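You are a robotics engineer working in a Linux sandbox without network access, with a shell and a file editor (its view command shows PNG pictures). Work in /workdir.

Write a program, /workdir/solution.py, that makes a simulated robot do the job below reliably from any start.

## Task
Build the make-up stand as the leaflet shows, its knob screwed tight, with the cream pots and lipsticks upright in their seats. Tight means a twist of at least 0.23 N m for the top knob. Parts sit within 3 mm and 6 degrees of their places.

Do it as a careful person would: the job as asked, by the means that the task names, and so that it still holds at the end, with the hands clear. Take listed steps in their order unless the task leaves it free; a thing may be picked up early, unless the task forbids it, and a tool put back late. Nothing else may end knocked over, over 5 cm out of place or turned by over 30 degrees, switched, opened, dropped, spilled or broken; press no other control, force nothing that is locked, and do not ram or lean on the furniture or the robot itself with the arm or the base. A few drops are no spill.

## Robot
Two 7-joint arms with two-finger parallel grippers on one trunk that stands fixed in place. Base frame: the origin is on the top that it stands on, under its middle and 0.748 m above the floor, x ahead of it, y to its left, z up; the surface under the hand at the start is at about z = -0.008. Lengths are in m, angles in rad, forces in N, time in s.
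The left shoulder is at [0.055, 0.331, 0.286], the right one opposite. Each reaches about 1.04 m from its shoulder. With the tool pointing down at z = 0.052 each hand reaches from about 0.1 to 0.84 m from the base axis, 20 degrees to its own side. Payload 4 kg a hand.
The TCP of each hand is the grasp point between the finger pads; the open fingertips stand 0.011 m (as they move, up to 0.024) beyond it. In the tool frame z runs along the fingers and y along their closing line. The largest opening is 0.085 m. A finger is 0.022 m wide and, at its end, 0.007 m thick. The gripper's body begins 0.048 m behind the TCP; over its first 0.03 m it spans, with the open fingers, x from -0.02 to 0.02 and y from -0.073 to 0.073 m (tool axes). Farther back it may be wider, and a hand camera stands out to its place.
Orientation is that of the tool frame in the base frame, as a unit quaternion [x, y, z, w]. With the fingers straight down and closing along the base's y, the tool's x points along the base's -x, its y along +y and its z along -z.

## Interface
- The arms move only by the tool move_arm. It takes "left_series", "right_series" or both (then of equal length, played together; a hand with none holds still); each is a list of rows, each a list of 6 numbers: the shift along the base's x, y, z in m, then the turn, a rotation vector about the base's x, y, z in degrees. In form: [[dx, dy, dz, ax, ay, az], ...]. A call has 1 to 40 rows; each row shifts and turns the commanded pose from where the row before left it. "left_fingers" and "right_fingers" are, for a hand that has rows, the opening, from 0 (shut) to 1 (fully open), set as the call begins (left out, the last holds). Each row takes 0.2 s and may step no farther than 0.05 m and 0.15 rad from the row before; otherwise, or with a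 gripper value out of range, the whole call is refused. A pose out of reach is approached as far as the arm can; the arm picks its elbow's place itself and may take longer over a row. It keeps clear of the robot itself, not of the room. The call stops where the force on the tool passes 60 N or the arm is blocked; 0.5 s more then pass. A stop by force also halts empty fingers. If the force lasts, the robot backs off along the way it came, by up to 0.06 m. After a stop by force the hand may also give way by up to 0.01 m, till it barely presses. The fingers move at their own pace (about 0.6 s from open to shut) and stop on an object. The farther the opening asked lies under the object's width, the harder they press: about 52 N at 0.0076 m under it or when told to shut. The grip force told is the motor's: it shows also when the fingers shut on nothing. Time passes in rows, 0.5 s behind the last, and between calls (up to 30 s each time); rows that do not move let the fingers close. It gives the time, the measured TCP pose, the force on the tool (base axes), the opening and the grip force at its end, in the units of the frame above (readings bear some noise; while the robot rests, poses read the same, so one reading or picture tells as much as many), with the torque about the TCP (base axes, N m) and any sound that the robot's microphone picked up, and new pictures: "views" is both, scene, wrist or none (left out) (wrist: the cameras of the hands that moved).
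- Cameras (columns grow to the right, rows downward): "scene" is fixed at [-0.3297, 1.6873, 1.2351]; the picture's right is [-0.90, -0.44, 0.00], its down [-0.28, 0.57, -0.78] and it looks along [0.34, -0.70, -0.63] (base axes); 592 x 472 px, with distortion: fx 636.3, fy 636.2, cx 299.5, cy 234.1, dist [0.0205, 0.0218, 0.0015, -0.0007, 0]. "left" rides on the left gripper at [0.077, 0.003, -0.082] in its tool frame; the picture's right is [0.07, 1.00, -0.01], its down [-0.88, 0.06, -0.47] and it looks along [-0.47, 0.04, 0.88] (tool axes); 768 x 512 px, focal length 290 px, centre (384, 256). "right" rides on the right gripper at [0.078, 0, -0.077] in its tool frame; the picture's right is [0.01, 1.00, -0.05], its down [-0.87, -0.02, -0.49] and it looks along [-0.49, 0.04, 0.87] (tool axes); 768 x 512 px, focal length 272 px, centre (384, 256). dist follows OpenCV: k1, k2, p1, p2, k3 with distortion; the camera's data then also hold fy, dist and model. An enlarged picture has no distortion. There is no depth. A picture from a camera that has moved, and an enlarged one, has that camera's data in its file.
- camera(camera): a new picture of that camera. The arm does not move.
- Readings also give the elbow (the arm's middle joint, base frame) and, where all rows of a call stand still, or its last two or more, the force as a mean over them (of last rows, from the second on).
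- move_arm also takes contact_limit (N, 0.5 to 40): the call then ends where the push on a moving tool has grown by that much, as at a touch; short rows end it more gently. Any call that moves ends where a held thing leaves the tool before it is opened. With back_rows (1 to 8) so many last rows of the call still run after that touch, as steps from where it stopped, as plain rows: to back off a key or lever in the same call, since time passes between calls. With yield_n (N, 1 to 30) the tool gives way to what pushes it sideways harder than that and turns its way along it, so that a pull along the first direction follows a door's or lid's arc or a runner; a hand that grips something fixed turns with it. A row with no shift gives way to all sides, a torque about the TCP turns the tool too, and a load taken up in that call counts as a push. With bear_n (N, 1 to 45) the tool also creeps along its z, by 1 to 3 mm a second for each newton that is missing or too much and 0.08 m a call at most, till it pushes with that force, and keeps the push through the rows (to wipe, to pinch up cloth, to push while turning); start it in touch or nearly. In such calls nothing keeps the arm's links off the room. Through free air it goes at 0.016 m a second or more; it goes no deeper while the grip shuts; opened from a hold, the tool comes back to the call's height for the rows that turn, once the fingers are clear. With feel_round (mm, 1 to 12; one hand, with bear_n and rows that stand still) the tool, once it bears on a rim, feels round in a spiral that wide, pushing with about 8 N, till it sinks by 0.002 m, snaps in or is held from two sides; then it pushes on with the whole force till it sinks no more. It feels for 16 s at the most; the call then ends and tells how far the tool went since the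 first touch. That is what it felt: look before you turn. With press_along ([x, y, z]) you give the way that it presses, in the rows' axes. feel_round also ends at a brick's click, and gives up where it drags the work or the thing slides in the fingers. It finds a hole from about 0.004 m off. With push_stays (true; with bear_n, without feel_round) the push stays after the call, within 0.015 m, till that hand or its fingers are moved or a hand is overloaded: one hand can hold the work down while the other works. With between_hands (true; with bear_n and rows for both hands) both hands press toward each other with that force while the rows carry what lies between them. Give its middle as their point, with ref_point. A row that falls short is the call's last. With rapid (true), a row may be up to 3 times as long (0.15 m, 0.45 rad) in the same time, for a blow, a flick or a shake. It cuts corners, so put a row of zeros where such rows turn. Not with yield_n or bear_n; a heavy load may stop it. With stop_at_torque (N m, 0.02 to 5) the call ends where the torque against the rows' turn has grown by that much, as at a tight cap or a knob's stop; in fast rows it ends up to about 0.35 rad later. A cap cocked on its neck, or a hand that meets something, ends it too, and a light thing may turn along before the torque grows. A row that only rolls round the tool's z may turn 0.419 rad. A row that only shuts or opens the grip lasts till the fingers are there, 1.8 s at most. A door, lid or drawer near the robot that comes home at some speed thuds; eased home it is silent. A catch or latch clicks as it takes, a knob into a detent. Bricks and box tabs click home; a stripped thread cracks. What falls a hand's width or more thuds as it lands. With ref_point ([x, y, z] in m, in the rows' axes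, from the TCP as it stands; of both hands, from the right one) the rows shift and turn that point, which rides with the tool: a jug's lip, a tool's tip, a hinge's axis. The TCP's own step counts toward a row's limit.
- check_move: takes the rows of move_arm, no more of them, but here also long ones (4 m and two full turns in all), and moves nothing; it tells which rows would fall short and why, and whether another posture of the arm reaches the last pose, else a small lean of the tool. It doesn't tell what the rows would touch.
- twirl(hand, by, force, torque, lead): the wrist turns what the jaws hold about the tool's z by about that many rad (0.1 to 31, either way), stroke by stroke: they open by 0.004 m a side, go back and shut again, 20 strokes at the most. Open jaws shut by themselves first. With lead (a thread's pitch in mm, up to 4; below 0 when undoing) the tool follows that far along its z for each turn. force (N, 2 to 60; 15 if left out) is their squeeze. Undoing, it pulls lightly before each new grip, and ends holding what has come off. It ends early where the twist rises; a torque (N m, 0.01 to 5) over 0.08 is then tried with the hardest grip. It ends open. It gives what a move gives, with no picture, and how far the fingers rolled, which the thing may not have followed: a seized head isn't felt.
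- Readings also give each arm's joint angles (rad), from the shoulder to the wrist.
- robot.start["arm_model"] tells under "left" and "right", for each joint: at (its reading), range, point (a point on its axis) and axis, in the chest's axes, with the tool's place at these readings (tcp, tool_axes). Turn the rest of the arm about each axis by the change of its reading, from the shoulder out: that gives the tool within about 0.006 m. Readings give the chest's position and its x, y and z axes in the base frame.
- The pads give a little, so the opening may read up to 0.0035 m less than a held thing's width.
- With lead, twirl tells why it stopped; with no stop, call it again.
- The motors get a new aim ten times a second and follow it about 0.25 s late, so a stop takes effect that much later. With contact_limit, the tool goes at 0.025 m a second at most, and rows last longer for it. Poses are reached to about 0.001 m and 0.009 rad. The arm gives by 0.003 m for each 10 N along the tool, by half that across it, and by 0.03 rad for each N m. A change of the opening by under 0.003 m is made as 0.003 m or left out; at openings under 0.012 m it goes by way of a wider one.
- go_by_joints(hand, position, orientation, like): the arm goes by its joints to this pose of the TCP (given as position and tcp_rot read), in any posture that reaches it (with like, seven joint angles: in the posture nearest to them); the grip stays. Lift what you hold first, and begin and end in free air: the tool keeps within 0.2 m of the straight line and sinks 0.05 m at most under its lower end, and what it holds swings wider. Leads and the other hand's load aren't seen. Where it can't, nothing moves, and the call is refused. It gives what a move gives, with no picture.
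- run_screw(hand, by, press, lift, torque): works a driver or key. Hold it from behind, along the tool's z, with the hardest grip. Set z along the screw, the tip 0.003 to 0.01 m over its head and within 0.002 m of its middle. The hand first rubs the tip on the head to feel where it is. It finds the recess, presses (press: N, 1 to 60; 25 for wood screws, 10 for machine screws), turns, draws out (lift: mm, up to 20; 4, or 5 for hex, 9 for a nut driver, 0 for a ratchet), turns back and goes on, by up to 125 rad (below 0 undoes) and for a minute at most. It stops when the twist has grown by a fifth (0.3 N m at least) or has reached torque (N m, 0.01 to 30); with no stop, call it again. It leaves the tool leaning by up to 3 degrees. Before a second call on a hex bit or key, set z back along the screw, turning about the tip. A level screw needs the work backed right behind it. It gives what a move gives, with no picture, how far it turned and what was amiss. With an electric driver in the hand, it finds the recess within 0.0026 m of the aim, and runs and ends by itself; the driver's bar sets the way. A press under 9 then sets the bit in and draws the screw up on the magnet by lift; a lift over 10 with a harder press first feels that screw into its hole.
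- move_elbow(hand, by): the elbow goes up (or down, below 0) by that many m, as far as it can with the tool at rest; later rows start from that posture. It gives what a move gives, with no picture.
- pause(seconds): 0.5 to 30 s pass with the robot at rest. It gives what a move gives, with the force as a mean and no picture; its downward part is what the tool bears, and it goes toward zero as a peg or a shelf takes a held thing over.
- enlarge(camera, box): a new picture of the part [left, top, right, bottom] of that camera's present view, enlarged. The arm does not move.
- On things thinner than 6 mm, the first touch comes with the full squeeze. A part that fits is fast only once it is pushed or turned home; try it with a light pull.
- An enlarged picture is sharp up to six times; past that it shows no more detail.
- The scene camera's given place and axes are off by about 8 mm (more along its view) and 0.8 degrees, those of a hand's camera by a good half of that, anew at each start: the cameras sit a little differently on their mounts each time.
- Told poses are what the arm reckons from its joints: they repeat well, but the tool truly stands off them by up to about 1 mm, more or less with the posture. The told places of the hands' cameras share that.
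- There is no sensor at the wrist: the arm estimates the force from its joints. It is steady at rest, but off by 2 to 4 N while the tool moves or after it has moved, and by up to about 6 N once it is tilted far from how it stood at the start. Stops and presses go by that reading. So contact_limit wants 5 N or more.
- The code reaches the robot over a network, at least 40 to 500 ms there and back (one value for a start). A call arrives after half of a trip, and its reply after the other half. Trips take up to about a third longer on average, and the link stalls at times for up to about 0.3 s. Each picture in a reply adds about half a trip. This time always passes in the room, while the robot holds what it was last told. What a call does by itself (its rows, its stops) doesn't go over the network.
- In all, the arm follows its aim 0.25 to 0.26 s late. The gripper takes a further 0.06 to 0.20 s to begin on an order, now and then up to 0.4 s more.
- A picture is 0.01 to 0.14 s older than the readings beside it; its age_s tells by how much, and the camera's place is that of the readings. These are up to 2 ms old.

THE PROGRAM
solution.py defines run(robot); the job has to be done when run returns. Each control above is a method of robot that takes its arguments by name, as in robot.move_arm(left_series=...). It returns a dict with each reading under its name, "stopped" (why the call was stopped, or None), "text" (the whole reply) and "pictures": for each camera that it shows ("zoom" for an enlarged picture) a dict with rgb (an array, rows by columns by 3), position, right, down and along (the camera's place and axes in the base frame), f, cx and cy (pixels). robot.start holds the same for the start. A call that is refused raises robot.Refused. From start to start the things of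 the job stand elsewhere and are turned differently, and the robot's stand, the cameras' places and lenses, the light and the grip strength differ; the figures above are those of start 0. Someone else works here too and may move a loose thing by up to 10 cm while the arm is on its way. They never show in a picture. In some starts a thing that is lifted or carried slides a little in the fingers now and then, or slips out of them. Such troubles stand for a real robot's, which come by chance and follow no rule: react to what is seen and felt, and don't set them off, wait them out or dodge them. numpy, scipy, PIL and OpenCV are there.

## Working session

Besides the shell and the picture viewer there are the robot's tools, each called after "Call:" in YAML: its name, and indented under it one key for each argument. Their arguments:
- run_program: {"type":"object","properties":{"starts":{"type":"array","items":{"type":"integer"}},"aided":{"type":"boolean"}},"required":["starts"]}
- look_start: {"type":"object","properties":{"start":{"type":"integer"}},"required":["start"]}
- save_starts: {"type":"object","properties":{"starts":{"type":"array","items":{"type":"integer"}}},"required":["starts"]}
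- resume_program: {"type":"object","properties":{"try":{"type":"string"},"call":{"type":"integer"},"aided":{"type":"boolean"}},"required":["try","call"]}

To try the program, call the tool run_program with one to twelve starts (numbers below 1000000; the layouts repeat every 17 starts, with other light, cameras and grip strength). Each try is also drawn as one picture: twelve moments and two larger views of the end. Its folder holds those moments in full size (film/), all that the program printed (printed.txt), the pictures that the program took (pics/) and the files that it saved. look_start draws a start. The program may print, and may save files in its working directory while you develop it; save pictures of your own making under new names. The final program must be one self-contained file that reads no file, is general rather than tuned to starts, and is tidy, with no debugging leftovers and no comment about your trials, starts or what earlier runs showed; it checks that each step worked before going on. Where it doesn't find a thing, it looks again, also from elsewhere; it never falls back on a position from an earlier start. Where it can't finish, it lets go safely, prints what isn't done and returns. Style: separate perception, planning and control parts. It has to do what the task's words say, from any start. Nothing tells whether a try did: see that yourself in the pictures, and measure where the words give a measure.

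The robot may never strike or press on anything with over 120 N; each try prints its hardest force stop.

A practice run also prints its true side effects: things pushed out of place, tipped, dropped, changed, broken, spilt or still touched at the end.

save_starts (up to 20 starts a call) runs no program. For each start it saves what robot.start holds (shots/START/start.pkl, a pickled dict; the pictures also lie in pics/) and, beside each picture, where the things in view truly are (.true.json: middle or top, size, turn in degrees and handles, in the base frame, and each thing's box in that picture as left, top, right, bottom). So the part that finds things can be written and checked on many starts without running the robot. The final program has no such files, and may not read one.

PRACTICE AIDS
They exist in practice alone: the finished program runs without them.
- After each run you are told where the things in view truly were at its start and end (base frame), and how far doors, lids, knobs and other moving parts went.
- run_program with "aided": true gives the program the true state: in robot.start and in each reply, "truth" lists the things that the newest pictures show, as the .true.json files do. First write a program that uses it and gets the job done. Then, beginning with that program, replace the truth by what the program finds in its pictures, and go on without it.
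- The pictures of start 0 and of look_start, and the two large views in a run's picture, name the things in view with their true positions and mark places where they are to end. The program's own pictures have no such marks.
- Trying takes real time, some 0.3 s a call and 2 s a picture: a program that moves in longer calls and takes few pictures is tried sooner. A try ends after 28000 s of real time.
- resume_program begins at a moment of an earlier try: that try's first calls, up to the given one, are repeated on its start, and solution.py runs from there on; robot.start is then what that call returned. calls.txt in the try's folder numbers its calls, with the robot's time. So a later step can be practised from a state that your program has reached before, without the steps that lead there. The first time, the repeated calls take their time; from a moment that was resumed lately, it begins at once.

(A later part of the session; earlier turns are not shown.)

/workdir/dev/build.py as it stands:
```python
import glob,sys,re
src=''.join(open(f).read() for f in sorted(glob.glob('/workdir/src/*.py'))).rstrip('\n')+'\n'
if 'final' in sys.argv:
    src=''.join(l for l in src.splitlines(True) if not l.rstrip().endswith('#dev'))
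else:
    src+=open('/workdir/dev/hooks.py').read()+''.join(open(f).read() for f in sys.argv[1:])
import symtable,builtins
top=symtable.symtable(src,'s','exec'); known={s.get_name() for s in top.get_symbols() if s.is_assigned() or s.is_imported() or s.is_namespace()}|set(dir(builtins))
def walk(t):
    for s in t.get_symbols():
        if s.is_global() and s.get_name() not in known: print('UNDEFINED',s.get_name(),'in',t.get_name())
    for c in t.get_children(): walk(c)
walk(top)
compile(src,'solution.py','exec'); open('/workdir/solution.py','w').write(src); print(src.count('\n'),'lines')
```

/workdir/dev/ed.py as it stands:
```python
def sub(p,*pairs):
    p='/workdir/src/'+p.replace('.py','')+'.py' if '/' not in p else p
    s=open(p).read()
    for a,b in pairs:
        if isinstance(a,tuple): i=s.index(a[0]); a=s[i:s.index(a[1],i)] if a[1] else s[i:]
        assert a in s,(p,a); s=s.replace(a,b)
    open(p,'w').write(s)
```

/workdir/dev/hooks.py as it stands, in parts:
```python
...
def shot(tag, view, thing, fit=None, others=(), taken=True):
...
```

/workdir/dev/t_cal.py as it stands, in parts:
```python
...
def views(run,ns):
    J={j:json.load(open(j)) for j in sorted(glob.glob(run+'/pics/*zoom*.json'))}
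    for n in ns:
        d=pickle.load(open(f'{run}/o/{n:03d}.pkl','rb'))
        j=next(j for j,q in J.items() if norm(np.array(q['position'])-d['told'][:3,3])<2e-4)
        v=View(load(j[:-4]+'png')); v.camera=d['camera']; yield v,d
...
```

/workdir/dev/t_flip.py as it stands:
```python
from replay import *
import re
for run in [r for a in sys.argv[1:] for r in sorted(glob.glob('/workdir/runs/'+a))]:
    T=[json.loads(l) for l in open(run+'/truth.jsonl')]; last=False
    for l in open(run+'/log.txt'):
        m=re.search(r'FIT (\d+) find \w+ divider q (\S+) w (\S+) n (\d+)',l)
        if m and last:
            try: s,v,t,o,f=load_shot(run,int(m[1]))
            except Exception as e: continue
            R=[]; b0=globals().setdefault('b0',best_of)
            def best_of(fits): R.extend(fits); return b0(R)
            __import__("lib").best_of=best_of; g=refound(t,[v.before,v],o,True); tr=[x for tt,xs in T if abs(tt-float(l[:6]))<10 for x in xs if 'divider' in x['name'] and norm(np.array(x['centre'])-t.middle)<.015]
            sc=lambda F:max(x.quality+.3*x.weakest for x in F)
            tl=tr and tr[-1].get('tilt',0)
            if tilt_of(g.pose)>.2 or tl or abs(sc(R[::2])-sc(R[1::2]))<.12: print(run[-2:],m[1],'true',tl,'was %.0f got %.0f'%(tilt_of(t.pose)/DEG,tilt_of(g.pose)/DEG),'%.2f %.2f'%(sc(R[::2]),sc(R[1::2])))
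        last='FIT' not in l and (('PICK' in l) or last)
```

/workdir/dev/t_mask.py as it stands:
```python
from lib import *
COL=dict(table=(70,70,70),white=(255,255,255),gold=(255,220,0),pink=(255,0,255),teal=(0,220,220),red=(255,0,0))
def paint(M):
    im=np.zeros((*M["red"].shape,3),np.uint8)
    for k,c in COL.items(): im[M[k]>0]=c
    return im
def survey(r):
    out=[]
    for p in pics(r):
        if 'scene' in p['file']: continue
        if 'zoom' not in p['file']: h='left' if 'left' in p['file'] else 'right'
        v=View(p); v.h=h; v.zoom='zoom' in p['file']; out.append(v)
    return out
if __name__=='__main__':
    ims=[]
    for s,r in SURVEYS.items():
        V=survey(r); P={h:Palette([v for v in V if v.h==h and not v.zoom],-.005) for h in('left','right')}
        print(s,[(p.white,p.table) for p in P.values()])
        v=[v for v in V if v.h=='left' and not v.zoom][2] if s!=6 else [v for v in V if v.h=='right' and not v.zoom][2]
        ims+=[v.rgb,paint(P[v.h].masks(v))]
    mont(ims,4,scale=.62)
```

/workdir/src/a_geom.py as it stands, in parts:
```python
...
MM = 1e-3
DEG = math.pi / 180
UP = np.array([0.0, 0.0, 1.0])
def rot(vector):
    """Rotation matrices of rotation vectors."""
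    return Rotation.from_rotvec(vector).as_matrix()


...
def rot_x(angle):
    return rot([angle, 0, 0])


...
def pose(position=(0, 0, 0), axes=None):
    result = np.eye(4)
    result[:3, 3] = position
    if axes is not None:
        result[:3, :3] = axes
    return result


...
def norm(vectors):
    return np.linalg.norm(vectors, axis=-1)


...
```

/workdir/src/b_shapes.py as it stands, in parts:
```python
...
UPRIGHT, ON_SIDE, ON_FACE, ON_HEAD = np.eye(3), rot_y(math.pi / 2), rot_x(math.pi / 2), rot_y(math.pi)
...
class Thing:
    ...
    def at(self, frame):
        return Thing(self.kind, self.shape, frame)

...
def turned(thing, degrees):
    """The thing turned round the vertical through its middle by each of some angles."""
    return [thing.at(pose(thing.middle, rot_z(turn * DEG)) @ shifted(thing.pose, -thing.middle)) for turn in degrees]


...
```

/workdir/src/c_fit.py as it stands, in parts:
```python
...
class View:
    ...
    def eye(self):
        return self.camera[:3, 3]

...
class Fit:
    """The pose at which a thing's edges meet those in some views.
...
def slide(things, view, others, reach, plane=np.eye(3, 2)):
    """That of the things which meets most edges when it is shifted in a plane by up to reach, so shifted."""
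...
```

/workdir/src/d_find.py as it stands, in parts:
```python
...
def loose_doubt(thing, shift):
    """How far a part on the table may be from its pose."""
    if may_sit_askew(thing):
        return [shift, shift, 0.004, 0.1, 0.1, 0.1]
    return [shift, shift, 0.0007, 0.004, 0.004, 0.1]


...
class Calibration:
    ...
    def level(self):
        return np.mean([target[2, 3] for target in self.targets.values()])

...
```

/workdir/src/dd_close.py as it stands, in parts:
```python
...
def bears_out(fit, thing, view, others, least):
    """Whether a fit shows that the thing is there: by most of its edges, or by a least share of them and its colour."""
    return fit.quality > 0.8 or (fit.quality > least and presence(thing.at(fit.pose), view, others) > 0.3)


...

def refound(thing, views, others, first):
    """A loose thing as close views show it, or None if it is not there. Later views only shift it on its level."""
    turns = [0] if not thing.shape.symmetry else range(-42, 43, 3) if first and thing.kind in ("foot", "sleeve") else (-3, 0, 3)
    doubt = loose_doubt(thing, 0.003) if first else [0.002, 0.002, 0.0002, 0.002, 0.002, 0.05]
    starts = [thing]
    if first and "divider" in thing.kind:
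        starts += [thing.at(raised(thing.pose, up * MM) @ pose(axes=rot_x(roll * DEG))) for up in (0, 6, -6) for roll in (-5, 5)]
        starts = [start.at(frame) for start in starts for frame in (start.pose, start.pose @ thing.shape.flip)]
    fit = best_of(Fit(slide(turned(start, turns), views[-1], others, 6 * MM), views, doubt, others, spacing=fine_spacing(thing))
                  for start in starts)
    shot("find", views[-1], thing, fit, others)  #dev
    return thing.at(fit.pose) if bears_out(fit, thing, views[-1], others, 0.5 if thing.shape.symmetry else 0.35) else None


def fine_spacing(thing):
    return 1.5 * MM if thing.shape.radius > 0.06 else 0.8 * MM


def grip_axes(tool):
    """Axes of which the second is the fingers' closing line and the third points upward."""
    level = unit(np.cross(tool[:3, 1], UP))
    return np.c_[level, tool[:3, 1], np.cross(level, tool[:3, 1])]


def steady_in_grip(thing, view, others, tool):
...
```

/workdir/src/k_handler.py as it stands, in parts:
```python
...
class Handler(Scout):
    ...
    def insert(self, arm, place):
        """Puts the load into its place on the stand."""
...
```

```bash
cd /workdir; cat src/b_shapes.py; cat dev/replay.py; cat dev/lib.py
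```

```text
# =====================================================================================
# Shapes of the kit and of the hand
# =====================================================================================

class Solid:
    """An upright box or cylinder, perhaps with a bore of the same form and with rounded edges."""

    def __init__(self, half, bottom, top, frame=None, bore=0.0, fillet=0.0):
        self.round = np.isscalar(half)
        self.half = np.array([half, half] if self.round else half, float)
        self.bottom, self.top, self.bore, self.fillet = bottom, top, bore, fillet
        self.frame = np.eye(4) if frame is None else frame
        self.corners = apply(self.frame, self._corners())

    def loop(self, height, half=None, count=64):
        """The outline at a height, anticlockwise, in the frame of the thing."""
        half = self.half if half is None else half
        angles = np.linspace(0, 2 * math.pi, count + 1)
        flat = np.c_[np.cos(angles), np.sin(angles)] if self.round else \
            np.array([[1, 1], [-1, 1], [-1, -1], [1, -1], [1, 1]])
        return apply(self.frame, np.c_[flat * half, np.full(len(flat), height)])

    def _corners(self):
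        """Points whose convex hull is the solid."""
        count, rings = 64 if self.round else 16 if self.fillet else 4, []
        outward = np.array([heading(turn)[:2] for turn in (np.arange(count) + 0.5) * 2 * math.pi / count])
        core = (outward if self.round else np.sign(outward)) * (self.half - self.fillet)
        for angle in np.linspace(0, math.pi / 2, 5 if self.fillet else 1):
            flat, drop = core + outward * self.fillet * math.cos(angle), self.fillet * (1 - math.sin(angle))
            rings += [np.c_[flat, np.full(count, height)] for height in (self.top - drop, self.bottom + drop)]
        return np.vstack(rings)

    def distance(self, points):
        """Signed distance of points that are given in the frame of the thing."""
        local = apply(inverse(self.frame), points)
        flat = norm(local[..., :2])[..., None] if self.round else np.abs(local[..., :2])
        side = flat - self.half[:flat.shape[-1]]
        if self.bore:
            side = np.maximum(side, self.bore - flat.max(-1, keepdims=True))
        over = np.concatenate([side, np.maximum(local[..., 2:] - self.top, self.bottom - local[..., 2:])], axis=-1)
        return norm(np.maximum(over, 0)) + np.minimum(over.max(-1), 0)

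    def crossing(self, points, eye):
        """How far the lines from the points to the eye run through the solid."""
        back = inverse(self.frame)
        start = apply(back, points)
        ray = apply(back, eye) - start + 1e-12
        low, high = np.sort((np.array([[self.bottom], [self.top]]) - start[:, 2]) / ray[:, 2], axis=0)
        low, high = np.maximum(low, 0), np.minimum(high, 1)

        def inside(half):
            if self.round:
                a, b = (ray[:, :2] ** 2).sum(1), (ray[:, :2] * start[:, :2]).sum(1)
                root = np.sqrt(np.maximum(b ** 2 - a * ((start[:, :2] ** 2).sum(1) - half[0] ** 2), 0))
                enter, leave = (-b - root) / a, (-b + root) / a
            else:
                first, second = (-half - start[:, :2]) / ray[:, :2], (half - start[:, :2]) / ray[:, :2]
                enter, leave = np.minimum(first, second).max(1), np.maximum(first, second).min(1)
            return np.maximum(np.minimum(leave, high) - np.maximum(enter, low), 0)

        return (inside(self.half) - (inside(np.full(2, self.bore)) if self.bore else 0)) * norm(ray)


OUTLINE, BRIGHT_INSIDE, CREASE = range(3)
UPRIGHT, ON_SIDE, ON_FACE, ON_HEAD = np.eye(3), rot_y(math.pi / 2), rot_x(math.pi / 2), rot_y(math.pi)


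class Shape:
    """A part with its origin in the middle of its underside.

    outlined are the solids whose silhouettes show. lines are (points, style) of further edges, with
    the top face on their left. patch are the corners of what shows its colour. symmetry is the number
    of like places round z, 0 for a round part. tipped are the turns in which it may come to lie.
    flip turns it over such that its patch stays.
    """

    def __init__(self, colour, symmetry, outlined, others=(), lines=(), patch=None, tipped=()):
        self.colour, self.symmetry = colour, symmetry
        self.outlined, self.solids, self.lines = list(outlined), [*outlined, *others], list(lines)
        self.corners = np.vstack([solid.corners for solid in self.solids])
        self.patch = self.solids[0].corners if patch is None else patch
        self.height = self.corners[:, 2].max()
        self.radius = norm(self.corners[:, :2]).max()
        self.half = self.corners[:, :2].max(0)
        self.bound = norm(self.corners - UP * self.height / 2).max()
        inside = np.mgrid[-0.8:0.8:7j, -0.8:0.8:7j, 0.05:0.9:6j].reshape(3, -1).T * [*self.half, self.height]
        self.core = inside[self.distance(inside) < 0]
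        self.tinted_from = 0.0 if patch is None else patch[:, 2].min()
        self.flip = pose(UP * (self.patch[:, 2].min() + self.patch[:, 2].max()), ON_HEAD)
        self.rests = [self.resting(axes) for axes in (UPRIGHT, *tipped)]

    def resting(self, axes):
        """Its pose when it has these axes and rests on the middle of a level."""
        return pose(-axes[:, 2] * [1, 1, 0] * self.height / 2 - UP * (self.corners @ axes[2]).min(), axes)

    def distance(self, points):
        return np.min([solid.distance(points) for solid in self.solids], axis=0)


# Sizes in mm that several parts share.
FOOT_TOP, POST_TOP, STUD_TOP = 17.0, 150.0, 166.7
TIER_FLOOR, TIER_WALL, HUB_HALF, HUB_TOP, BORE_HALF, SLEEVE_TOP = 4.0, 3.1, 12.9, 30.0, 7.5, 75.0
DISC_RADII = {"large tier": 100.0, "small tier": 75.0, "foot": 75.0}


def tier_shape(u, radius, rim_top, seat_at, seat_bore, seat_top):
    """A tier, with the poses of what stands in its slots and seats."""
    inside, slot_half, guide = radius - TIER_WALL, 2.47, 2.85
    quarters = np.arange(4) * math.pi / 2
    seats = [pose(heading(turn + math.pi / 4) * seat_at * u, rot_z(turn + math.pi / 4)) for turn in quarters]
    tubes = [Solid(radius * u, 0, rim_top * u, bore=inside * u),
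             Solid((HUB_HALF * u, HUB_HALF * u), 0, HUB_TOP * u, bore=BORE_HALF * u),
             *(Solid((seat_bore + 2.9) * u, 0, seat_top * u, seat, seat_bore * u) for seat in seats)]
    guides = []
    for turn, side, middle in itertools.product(quarters, (-1, 1), (HUB_HALF + 4.8, inside - 4.8)):
        frame = upright(0, 0, 0, turn) @ pose((middle * u, side * (slot_half + guide / 2) * u, 0))
        guides.append(Solid((4.8 * u, guide / 2 * u), 0, (rim_top - 0.55) * u, frame))
    lines = [solid.loop(solid.top) for solid in tubes]
    lines += [solid.loop(solid.top, solid.bore)[::-1] for solid in tubes]
    lines += [solid.loop(solid.top)[i:i + 2] for solid in guides for i in (0, 2)]
    shape = Shape("white", 4, [], [*tubes, *guides, Solid(radius * u, 0, TIER_FLOOR * u)],
                  [(line, BRIGHT_INSIDE) for line in lines])
    shape.seats = [raised(seat, TIER_FLOOR * u) for seat in seats]
    shape.slots = [upright(0, 0, TIER_FLOOR * u, turn) @ pose(((HUB_HALF + inside) / 2 * u, 0, 0)) for turn in quarters]
    return shape


def post_shape(u):
    bar = Solid((6.9 * u, 6.9 * u), (FOOT_TOP - 1) * u, POST_TOP * u, fillet=1.2 * u)
    stud = Solid(3.97 * u, (POST_TOP - 5) * u, STUD_TOP * u, fillet=0.85 * u)
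    return Shape("gold", 4, [bar, stud], lines=[(stud.loop(stud.top, 3.1 * u), BRIGHT_INSIDE)])


def foot_shape(u):
    post = post_shape(u)
    return Shape("white or gold", 4, [Solid(DISC_RADII["foot"] * u, 0, FOOT_TOP * u, fillet=2 * u), *post.solids], lines=post.lines)


def divider_shape(u, half, height):
    thick, corner = 1.92, 9.7
    plate = Solid((half * u, thick * u), 0, height * u)
    bend = np.linspace(0, math.pi / 2, 7)
    side = np.r_[[[half, 0]], np.c_[half - corner * (1 - np.cos(bend)), height - corner * (1 - np.sin(bend))]]
    plate.corners = np.array([[x * i, thick * j, z] for x, z in side for i in (-1, 1) for j in (-1, 1)]) * u
    top = plate.loop(plate.top, plate.half - [corner * u, 0])
    return Shape("pink", 2, [plate], lines=[(top[i:i + 2], CREASE) for i in (0, 2)], tipped=[ON_FACE])


def sleeve_shape(u):
    tube = Solid((10.9 * u, 10.9 * u), 0, SLEEVE_TOP * u, bore=BORE_HALF * u)
    return Shape("pink", 4, [tube], lines=[(tube.loop(tube.top, tube.bore)[::-1], BRIGHT_INSIDE)], tipped=[ON_SIDE])


def pot_shape(u):
    jar, band = Solid(21 * u, 0, 38 * u, fillet=2.2 * u), Solid(21.2 * u, 25.3 * u, 27.9 * u)
    return Shape("teal", 0, [jar], [band], [(band.loop(height), OUTLINE) for height in (band.bottom, band.top)],
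                 patch=Solid(21.2 * u, 20 * u, jar.top).corners, tipped=[ON_SIDE])


def lipstick_shape(u):
    case, cap = Solid(9.95 * u, 0, 72 * u, fillet=1.7 * u), Solid(9.95 * u, 24.4 * u, 72 * u)
    return Shape("red", 0, [case], lines=[(cap.loop(cap.bottom), OUTLINE), (cap.loop(cap.top, 9.1 * u), CREASE)],
                 patch=cap.corners, tipped=[ON_SIDE])


def knob_shape(u):
    return Shape("gold", 0, [Solid(15.65 * u, 17.1 * u, 33.1 * u, fillet=3 * u), Solid(10.4 * u, 0, 21 * u)],
                 tipped=[ON_SIDE, ON_HEAD])


def kit_shapes(scale):
    """The parts' shapes. Their sizes above are in mm, and scale is how much larger this kit is."""
    u = scale * MM
    return {"foot": foot_shape(u), "post": post_shape(u),
            "large tier": tier_shape(u, DISC_RADII["large tier"], rim_top=21.6, seat_at=57.95, seat_bore=21.95, seat_top=11.45),
            "small tier": tier_shape(u, DISC_RADII["small tier"], rim_top=19.6, seat_at=47, seat_bore=10.75, seat_top=19.5),
            "long divider": divider_shape(u, half=41.25, height=41.8),
            "short divider": divider_shape(u, half=28.9, height=34),
            "sleeve": sleeve_shape(u), "pot": pot_shape(u), "lipstick": lipstick_shape(u), "knob": knob_shape(u),
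            "rack": Shape("table", 2, [Solid((23 * u, 24 * u), 0, 16 * u)])}


class Thing:
    """A part at a pose."""

    def __init__(self, kind, shape, frame):
        self.kind, self.shape, self.pose = kind, shape, frame

    @property
    def middle(self):
        return apply(self.pose, UP * self.shape.height / 2)

    @property
    def corners(self):
        return apply(self.pose, self.shape.corners)

    @property
    def tipped(self):
        return tilt_of(self.pose) > 20 * DEG

    def at(self, frame):
        return Thing(self.kind, self.shape, frame)

    def distance(self, points):
        return self.shape.distance(apply(inverse(self.pose), points))

    def hides(self, points, eye, owners=None):
        """Which points it hides from the eye. A point is not hidden by the solid that owns it."""
        hidden = np.zeros(len(points), bool)
        if not passes(points, eye, self.middle, self.shape.bound).any():
            return hidden
        back = inverse(self.pose)
        points, eye = apply(back, points), apply(back, eye)
        for index, solid in enumerate(self.shape.solids):
            hidden |= (solid.crossing(points, eye) > 0.8 * MM) & (owners != index)
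        return hidden


def turned(thing, degrees):
    """The thing turned round the vertical through its middle by each of some angles."""
    return [thing.at(pose(thing.middle, rot_z(turn * DEG)) @ shifted(thing.pose, -thing.middle)) for turn in degrees]


def like_turns(symmetry):
    """The turns round z that leave a part looking the same."""
    count = symmetry or 24
    return np.array([upright(0, 0, 0, 2 * math.pi * i / count) for i in range(count)])


def finger_reach(width):
    """How far the fingertips stand beyond the TCP at an opening."""
    return math.sqrt(0.0575 ** 2 - (width / 2 - 0.0057) ** 2) - 0.033


@functools.lru_cache(64)
def hand_shape(width, pad=0.0):
    """What a hand's camera sees of the gripper at an opening, in the tool's frame and thickened by pad."""
    def block(half_x, inner, outer, back, front, side, lean=0.0):
        frame = pose((0, side * (inner + outer) / 2, (back + front) / 2), rot_x(side * lean))
        half_z = (front - back) / 2 / math.cos(lean) + pad
        return Solid((half_x + pad, (outer - inner) / 2 + pad), -half_z, half_z, frame)

    half, tip = width / 2, finger_reach(width)
    solids = [Solid(0.038 + pad, -0.14, -0.1), block(0.02, -0.042, 0.042, -0.1, -0.06, 1),
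              block(0.017, -0.022, 0.022, -0.07, -0.047, 1)]
    for side in (-1, 1):
        solids += [block(0.011, half, half + 0.007, tip - 0.0375, tip, side),
                   block(0.008, half + 0.003, half + 0.013, tip - 0.04, tip - 0.006, side),
                   block(0.014, half + 0.003, half + 0.031, tip - 0.057, tip - 0.037, side)]
        lean = math.atan2(0.0057 - half, tip + 0.033)
        solids += [block(0.0195, half / 2 + 0.003, half / 2 + 0.017, -0.078, tip - 0.038, side, lean),
                   block(0.014, half / 2 + 0.017, half / 2 + 0.05, -0.085, tip - 0.05, side, lean + 0.45)]
    return Shape("black", 1, [], solids)


def packed(low, high, radius):
    """Balls, as rows of x, y, z and radius, that cover a box."""
    low, high = np.sort([low, high], axis=0)
    inset = np.minimum(0.8 * radius, (high - low) / 2)
    rows = [np.linspace(a, b, math.ceil((b - a) / (1.2 * radius) - 1e-6) + 1) for a, b in zip(low + inset, high - inset)]
    return np.array([(*centre, radius) for centre in itertools.product(*rows)])


@functools.lru_cache(64)
def hand_balls(width):
    """The hand with its camera and wrist at an opening, as balls in the tool's frame."""
    half, tip = width / 2, finger_reach(width)
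    links = 0.062 + 0.33 * half
    finger = np.vstack([packed((-0.011, half, tip - 0.007), (0.011, half + 0.007, tip), 0.004),
                        packed((-0.011, half, tip - 0.04), (0.011, half + 0.013, tip - 0.006), 0.007),
                        packed((-0.014, half + 0.003, tip - 0.06), (0.014, half + 0.031, tip - 0.037), 0.013),
                        packed((-0.02, 0.022, -0.08), (0.02, links, tip - 0.056), 0.018)])
    return np.vstack([finger, finger * [1, -1, 1, 1],
                      packed((-0.02, -0.022, -0.07), (0.02, 0.022, -0.048), 0.014),
                      packed((-0.02, -0.045, -0.1), (0.02, 0.045, -0.065), 0.025),
                      packed((-0.055, -0.017, -0.119), (-0.031, 0.017, -0.082), 0.015),
                      packed((0.065, -0.021, -0.114), (0.098, 0.021, -0.083), 0.016),
                      packed((0.03, -0.045, -0.163), (0.082, 0.045, -0.12), 0.027),
                      [(0, 0, z, radius) for z, radius in zip(np.linspace(-0.125, -0.31, 6), np.linspace(0.044, 0.06, 6))]])


def thing_balls(thing):
    """Balls that cover a thing."""
    shape = thing.shape
    radius = max(min(*shape.half, shape.height / 2, 0.015), 0.006) * 1.25
    balls = packed((*-shape.half, 0), (*shape.half, shape.height), radius)
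    balls = balls[shape.distance(balls[:, :3]) < radius]
    return np.c_[apply(thing.pose, balls[:, :3]), balls[:, 3]]


import json
from t_mask import *
class FakeRobot:
    def __init__(s,n): s.start=pickle.load(open('/workdir/shots/%d/start.pkl'%(n%17),'rb'))
def load_scout(run,name='scene'):
    d=pickle.load(open(f'{run}/{name}.pkl','rb')); s=Scout(FakeRobot(int(run.split('start')[1])))
    room=Room(d['level'],s.free); room.tops,room.border=d['tops'],d['border']; sc=s.scene=Scene(room,d['scale'])
    sc.loose=[Thing(k,sc.shapes[k],p) for k,p in d['loose']]; sc.racks=[Thing('rack',sc.shapes['rack'],p) for p in d['racks']]
    sc.filled=[sc.places[i] for i in d['filled']]; sc.stand=d['stand']
    for a in s.arms:
        vars(a).update(d['arms'][a.name]); p=Palette.__new__(Palette); p.cast=np.zeros((3,2)); vars(p).update(a.palette); a.palette=p
    return s
def overviews(run,s,first=0,last=9999):
    fs=[f for f in sorted(glob.glob(run+'/pics/*.png'),key=lambda f:int(os.path.basename(f).split('_')[0])) if first<int(os.path.basename(f).split('_')[0])<last]; out=[]
    for f,g in zip(fs,fs[1:]):
        if 'zoom' not in f and 'scene' not in f and 'zoom' in g:
            a=s.arms['right' in f]; p,z=load(f),load(g)
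            if abs(z['f']/p['f']-768/436)>.02: continue
            a.pose=told_camera(p)@inverse(a.mount); a.width=.014
            for x in (p,z): v=a._view(x); v.file=x['file']; out.append(v)
    return out
def plot(s,things=None):
    sp=s.planner.space(s.scene); H=sp.maps[...,0]*1e-4-s.scene.room.level
    return cv2.applyColorMap(np.uint8(np.sqrt(np.clip(H/.4,0,1))*255),cv2.COLORMAP_TURBO)[::-1,::-1,::-1][70:680,80:1000].copy()
def load_shot(run,n,name='end'):
    s=load_scout(run,name); d=pickle.load(open(f'{run}/o/{n:03d}.pkl','rb')); K=s.scene.shapes
    for j in glob.glob(run+'/pics/*.json'):
        q=json.load(open(j))
        if 'position' in q and norm(np.array(q['position'])-d['told'][:3,3])<2e-4 and abs(q.get('f',d['f'])-d['f'])<.2: break
    v=View(load(j[:-4]+'png')); v.camera=d['camera']
    a=min(s.arms,key=lambda a:np.abs(d['told']@a.correction-d['camera']).max()); v.masks=a.palette.masks(v)
    v.screens=[Thing(k,hand_shape(round(2*(-y-.0035),5),MM) if k=='hand' else K[k],p) for k,p,y in d['screens']]
    F=sorted(glob.glob(run+'/pics/*.png'),key=lambda f:int(os.path.basename(f).split('_')[0])); w=v.before=View(load(F[F.index(j[:-4]+'png')-1]),a.correction)
    w.masks=a.palette.masks(w); w.screens=[t.at(w.told@inverse(v.told)@t.pose) for t in v.screens]
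    return s,v,Thing(d['thing'][0],K[d['thing'][0]],d['thing'][1]),[Thing(k,K[k],p) for k,p in d['others']],d['fit']
if __name__=='__main__':
    run=sys.argv[1]; s=load_scout(run); V=overviews(run,s); kind=sys.argv[2]
    S=Survey(s.scene.shapes,s.scene.room.level,Counter({kind:9}),[])
    for v in V: S.add(v)
    for q,t in sorted(S.sightings,key=lambda x:tuple(x[1].middle.round(2))): print('%.2f'%q,t.middle,round(tilt_of(t.pose),1))
    print('single',[t.middle for t in S.single])
    mont([x for v in V[1::2][:6] for x in (v.rgb,paint(v.masks))],4,scale=.55)
import sys,pickle,time,glob; sys.path.insert(0,'/workdir/dev')
from data import *; from mont import mont
for _f in sorted(glob.glob('/workdir/src/*.py')): exec(compile(open(_f).read(),_f,'exec'))
np.set_printoptions(precision=3,suppress=True,linewidth=200)
def draw(view,things,others=(),im=None,col=(0,255,0),k=1):
    im=cv2.resize(view.rgb,None,fx=k,fy=k,interpolation=cv2.INTER_CUBIC) if im is None else im
    for t in things:
        e=Edges(t,view,[o for o in others if o is not t])
        for p in view.project(apply(t.pose,e.local)):
            cv2.circle(im,tuple(int(round(x*16)) for x in (p+.5)*k-.5),14,col,-1,cv2.LINE_AA,4)
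    return im
SURVEYS={0:'runs/005_start0',**{i:'runs/006_start%d'%i for i in range(1,9)}}
def true_things(s):
    tr=truth(s); sc=np.mean([t['size'][0]/.2 for t in tr if t['name']=='large tier']+[t['size'][2]/.167 for t in tr if t['name']=='stand foot']); K=kit_shapes(sc)
    N={'stand foot':'foot','square sleeve':'sleeve','cream pot':'pot'}
    return sc,tr[0]['foot_top_z'][0],[Thing(N.get(t['name'],t['name']),K[N.get(t['name'],t['name'])],upright(*t['centre'][:2],t['foot_top_z'][0],t['yaw']*DEG)) for t in tr if N.get(t['name'],t['name']) in K]
VERB=[True]
def note(*a):
    if VERB[0]: print(*a)
def trace(*a): pass

def shot(*a): pass
```

```bash
cd /workdir/dev; time python t_flip.py '030_start2[078]' 030_start19; cat tmp.py; ls ../runs | tail -30
```

```text
20 051 true 10 was 170 got 10 0.85 1.28
20 052 true 10 was 10 got 10 1.20 0.86
20 132 true 4 was 6 got 4 0.94 0.79
20 138 true 90 was 90 got 89 1.18 0.86
20 144 true 90 was 91 got 90 1.14 0.87
20 152 true 180 was 1 got 180 0.94 1.04
20 168 true 90 was 90 got 88 1.08 0.92
20 172 true 90 was 90 got 90 0.90 0.67
27 102 true 9 was 0 got 1 0.79 0.79
27 113 true 9 was 5 got 9 1.13 0.87
27 127 true 180 was 180 got 1 0.92 0.99
27 128 true 180 was 1 got 180 0.88 1.28
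27 158 true 180 was 1 got 179 0.94 1.12
27 184 true 90 was 90 got 91 1.08 0.92
27 188 true 90 was 90 got 90 0.99 0.84
28 112 true 0 was 1 got 0 1.00 0.91
28 126 true 180 was 1 got 180 0.92 1.04
28 132 true 90 was 90 got 91 1.17 0.92
28 136 true 90 was 90 got 89 1.21 0.83
28 140 true 90 was 90 got 90 1.05 0.87
19 039 true 0 was 0 got 0 0.98 0.93
19 115 true 0 was 9 got 5 0.82 0.77
19 127 true 43 was 42 got 42 1.12 0.83
from replay import *
I=[];J=[]
for r,n in ((27,102),(27,127),(19,115),(20,152),(20,132)):
    s,v,t,o,f=load_shot('/workdir/runs/030_start%d'%r,n); g=refound(t,[v.before,v],o,True)
    I+=[draw(v.before,[g],o)]; J+=[draw(v,[g],o)]
    T=[json.loads(l) for l in open('/workdir/runs/030_start%d/truth.jsonl'%r)]
    print(t.middle,g.middle,[x['centre'] for tt,xs in T for x in xs if 'divider' in x['name'] and norm(np.array(x['centre'])-t.middle)<.015][-1])
mont(I+J,5,scale=.5)
026_start213
026_start214
026_start215
026_start216
026_start217
026_start218
026_start219
026_start220
026_start221
026_start227
027_start10
027_start11
027_start2
027_start3
027_start4
027_start5
028_start3
029_start19
029_start20
029_start21
029_start22
029_start27
029_start28
029_start29
030_start19
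030_start20
030_start21
030_start22
030_start27
030_start28
real	1m6.672s
user	1m7.742s
sys	0m1.164s
```

```bash
cd /workdir/dev; cat > /tmp/e.py <<'EOF'
import sys; sys.path.insert(0,'/workdir/dev')
from ed import sub
sub('dd_close', (('def refound(', 'def fine_spacing('), '''def refound(thing, views, others, first):
    """A loose thing as close views show it, or None if it is not there. Later views only shift it on its level."""
    turns = [0] if not thing.shape.symmetry else range(-42, 43, 3) if first and thing.kind in ("foot", "sleeve") else (-3, 0, 3)
    doubt = loose_doubt(thing, 0.003) if first else [0.002, 0.002, 0.0002, 0.002, 0.002, 0.05]
    starts = [slide(turned(thing, turns), views[-1], others, 6 * MM)]
    if first and "divider" in thing.kind:
        starts = itertools.chain(starts, other_stances(starts[0], views, others))
    fit = best_of(Fit(start, views, doubt, others, spacing=fine_spacing(thing)) for start in starts)
    shot("find", views[-1], thing, fit, others)  #dev
    return thing.at(fit.pose) if bears_out(fit, thing, views[-1], others, 0.5 if thing.shape.symmetry else 0.35) else None


def other_stances(divider, views, others):
    """Ways in which a divider may sit that look much alike from afar: leaning, raised, shifted or turned over."""
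    axes = divider.pose[:3, :3]
    square = rot(np.cross(axes @ axes[2].round(), UP)) @ axes if norm(axes[2] - axes[2].round()) < 20 * DEG else axes
    for lean, flip in itertools.product((0, -9, 9, -4.5, 4.5), (UPRIGHT, ON_HEAD)):
        stance = divider.at(pose(divider.middle, square @ rot_x(lean * DEG) @ flip) @ pose(-UP * divider.shape.height / 2))
        for view, plane in [(views[-1], np.eye(3, 2)), (views[0], stance.pose[:3, :3:2])] * 2:
            stance = slide([stance], view, others, 7 * MM, plane)
        yield stance


'''))
EOF
python /tmp/e.py; sed -i 's/sc(R\[::2\])/sc([x for x in R if x.pose[:3,2]@t.pose[:3,2]>0])/g; s/sc(R\[1::2\])/sc([x for x in R if x.pose[:3,2]@t.pose[:3,2]<0])/g' t_flip.py; time python t_flip.py '030_start2[078]' 030_start19
```

```text
20 051 true 10 was 170 got 10 0.85 1.28
20 052 true 10 was 10 got 10 1.20 0.86
20 132 true 4 was 6 got 4 0.95 0.78
20 138 true 90 was 90 got 89 1.18 0.86
20 144 true 90 was 91 got 91 1.14 0.87
20 152 true 180 was 1 got 180 0.90 1.04
20 168 true 90 was 90 got 88 1.08 0.92
20 172 true 90 was 90 got 90 0.90 0.77
27 102 true 9 was 0 got 9 1.13 0.78
27 113 true 9 was 5 got 9 1.13 0.87
27 127 true 180 was 180 got 1 0.92 0.99
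27 128 true 180 was 1 got 180 0.88 1.10
27 158 true 180 was 1 got 179 0.94 1.12
27 184 true 90 was 90 got 91 1.08 0.92
27 188 true 90 was 90 got 90 0.99 0.84
28 112 true 0 was 1 got 0 1.01 0.93
28 126 true 180 was 1 got 180 0.92 0.98
28 132 true 90 was 90 got 91 1.17 0.92
28 136 true 90 was 90 got 89 1.21 0.83
28 140 true 90 was 90 got 90 1.05 0.87
19 127 true 43 was 42 got 42 1.11 0.78
real	0m59.128s
user	1m0.643s
sys	0m1.106s
```

```bash
cd /workdir/dev; sed -i 's/((27,102),(27,127),(19,115),(20,152),(20,132))/((27,127),(27,128),(28,126),(28,112),(20,152))/' tmp.py; python tmp.py
```

```text
[ 0.366 -0.231  0.008] [ 0.37  -0.235  0.011] [0.364, -0.231, 0.01]
[ 0.37  -0.235  0.011] [ 0.366 -0.231  0.011] [0.364, -0.231, 0.01]
[ 0.149 -0.247  0.01 ] [ 0.148 -0.248  0.008] [0.149, -0.247, 0.009]
[0.308 0.158 0.014] [0.308 0.158 0.012] [0.308, 0.159, 0.014]
[ 0.416 -0.058  0.011] [ 0.416 -0.057  0.009] [0.417, -0.058, 0.01]
```

View /tmp/m.png

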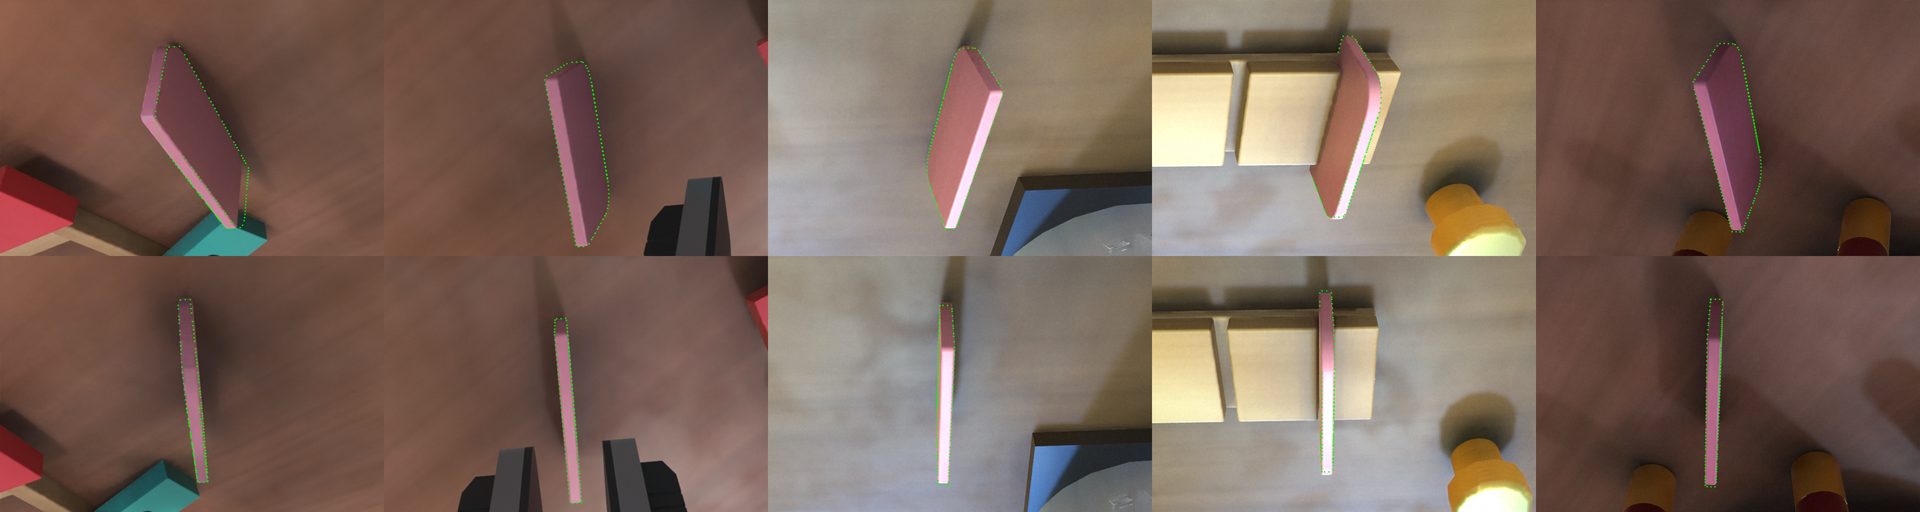

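```bash
cd /workdir; python dev/build.py dev/x_job.py; cat dev/x_job.py; cat dev/sm.py; df -h . | tail -1
```

```text
2770 lines
import json as _json
def _spy(robot):
    cam = robot.camera; out = open('truth.jsonl', 'w')
    class R:
        def __getattr__(s, k): return getattr(robot, k)
        def camera(s, camera):
            r = cam(camera=camera)
            if r.get('truth'): print(_json.dumps([_S['t'], r['truth']]), file=out, flush=True)
            return r
    return R()
def _final(robot, j):
    h = j.handler
    with contextlib.suppress(Trouble):
        top = apply(h.scene.stand, UP * 0.1)
        for arm in h.arms:
            h.go(h.planner.looks(h.planner.space(h.scene), top, [50, 40], [0.3], [arm]), LOOKING_WIDTH)
            arm.wide_view(); v = arm.look(np.vstack([t.corners for t in h.scene.built()]))
            cv2.imwrite('final_%s.jpg' % arm.name, v.rgb[..., ::-1])
def run(robot):
    Job.PATIENCE = globals().get('MOST', 20)
    robot = _spy(robot); j = Job(robot)
    try: j.run()
    except Exception as e: note('CRASH', __import__('traceback').format_exc()); print('CRASH', repr(e)[:100])
    finally: keep('end', j.handler); print('t %.0f cpu %.0f rss %d' % (_S['t'], _time.process_time(), __import__('resource').getrusage(0).ru_maxrss>>10)); note('END', j.finished)
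    if j.finished: _final(robot, j)
import sys,re,glob
for run in [r for a in sys.argv[1:] for r in sorted(glob.glob('/workdir/runs/'+(a if '_' in a else a+'_*')))]:
    L=open(run+'/log.txt').read().split('\n'); print('==',run.split('/')[-1]); out=[]
    for i,l in enumerate(L):
        t=l[:6].strip(); x=re.sub(' +',' ',l[12:].strip()); num=lambda:[float(v) for v in re.search(r'\[(.*?)\]',x).group(1).split()]
        show=x.startswith(('TROUBLE','SET DOWN','no route','TIGHT')) or 'heard' in x or 'blocked' in x or 'passed' in x
        if x.startswith('DOWN'): show=num()[2]>=2.5 or ' 0 0 off' not in x
        if x.startswith('LEFT'): v=num(); show=max(map(abs,v[:3]))>1.8 or max(map(abs,v[3:]))>2.5
        if x.startswith('FIT') and '_no' not in x:
            q=float(re.search(r'q (\S+)',x).group(1)); show=q<.55 or ' slid ' in x or (' cal ' not in x and max(map(abs,num()[:3]))>2.5)
        if show: print('  ',t,x[:130])
/dev/vda        252G  9.0G   73G  12% /
```

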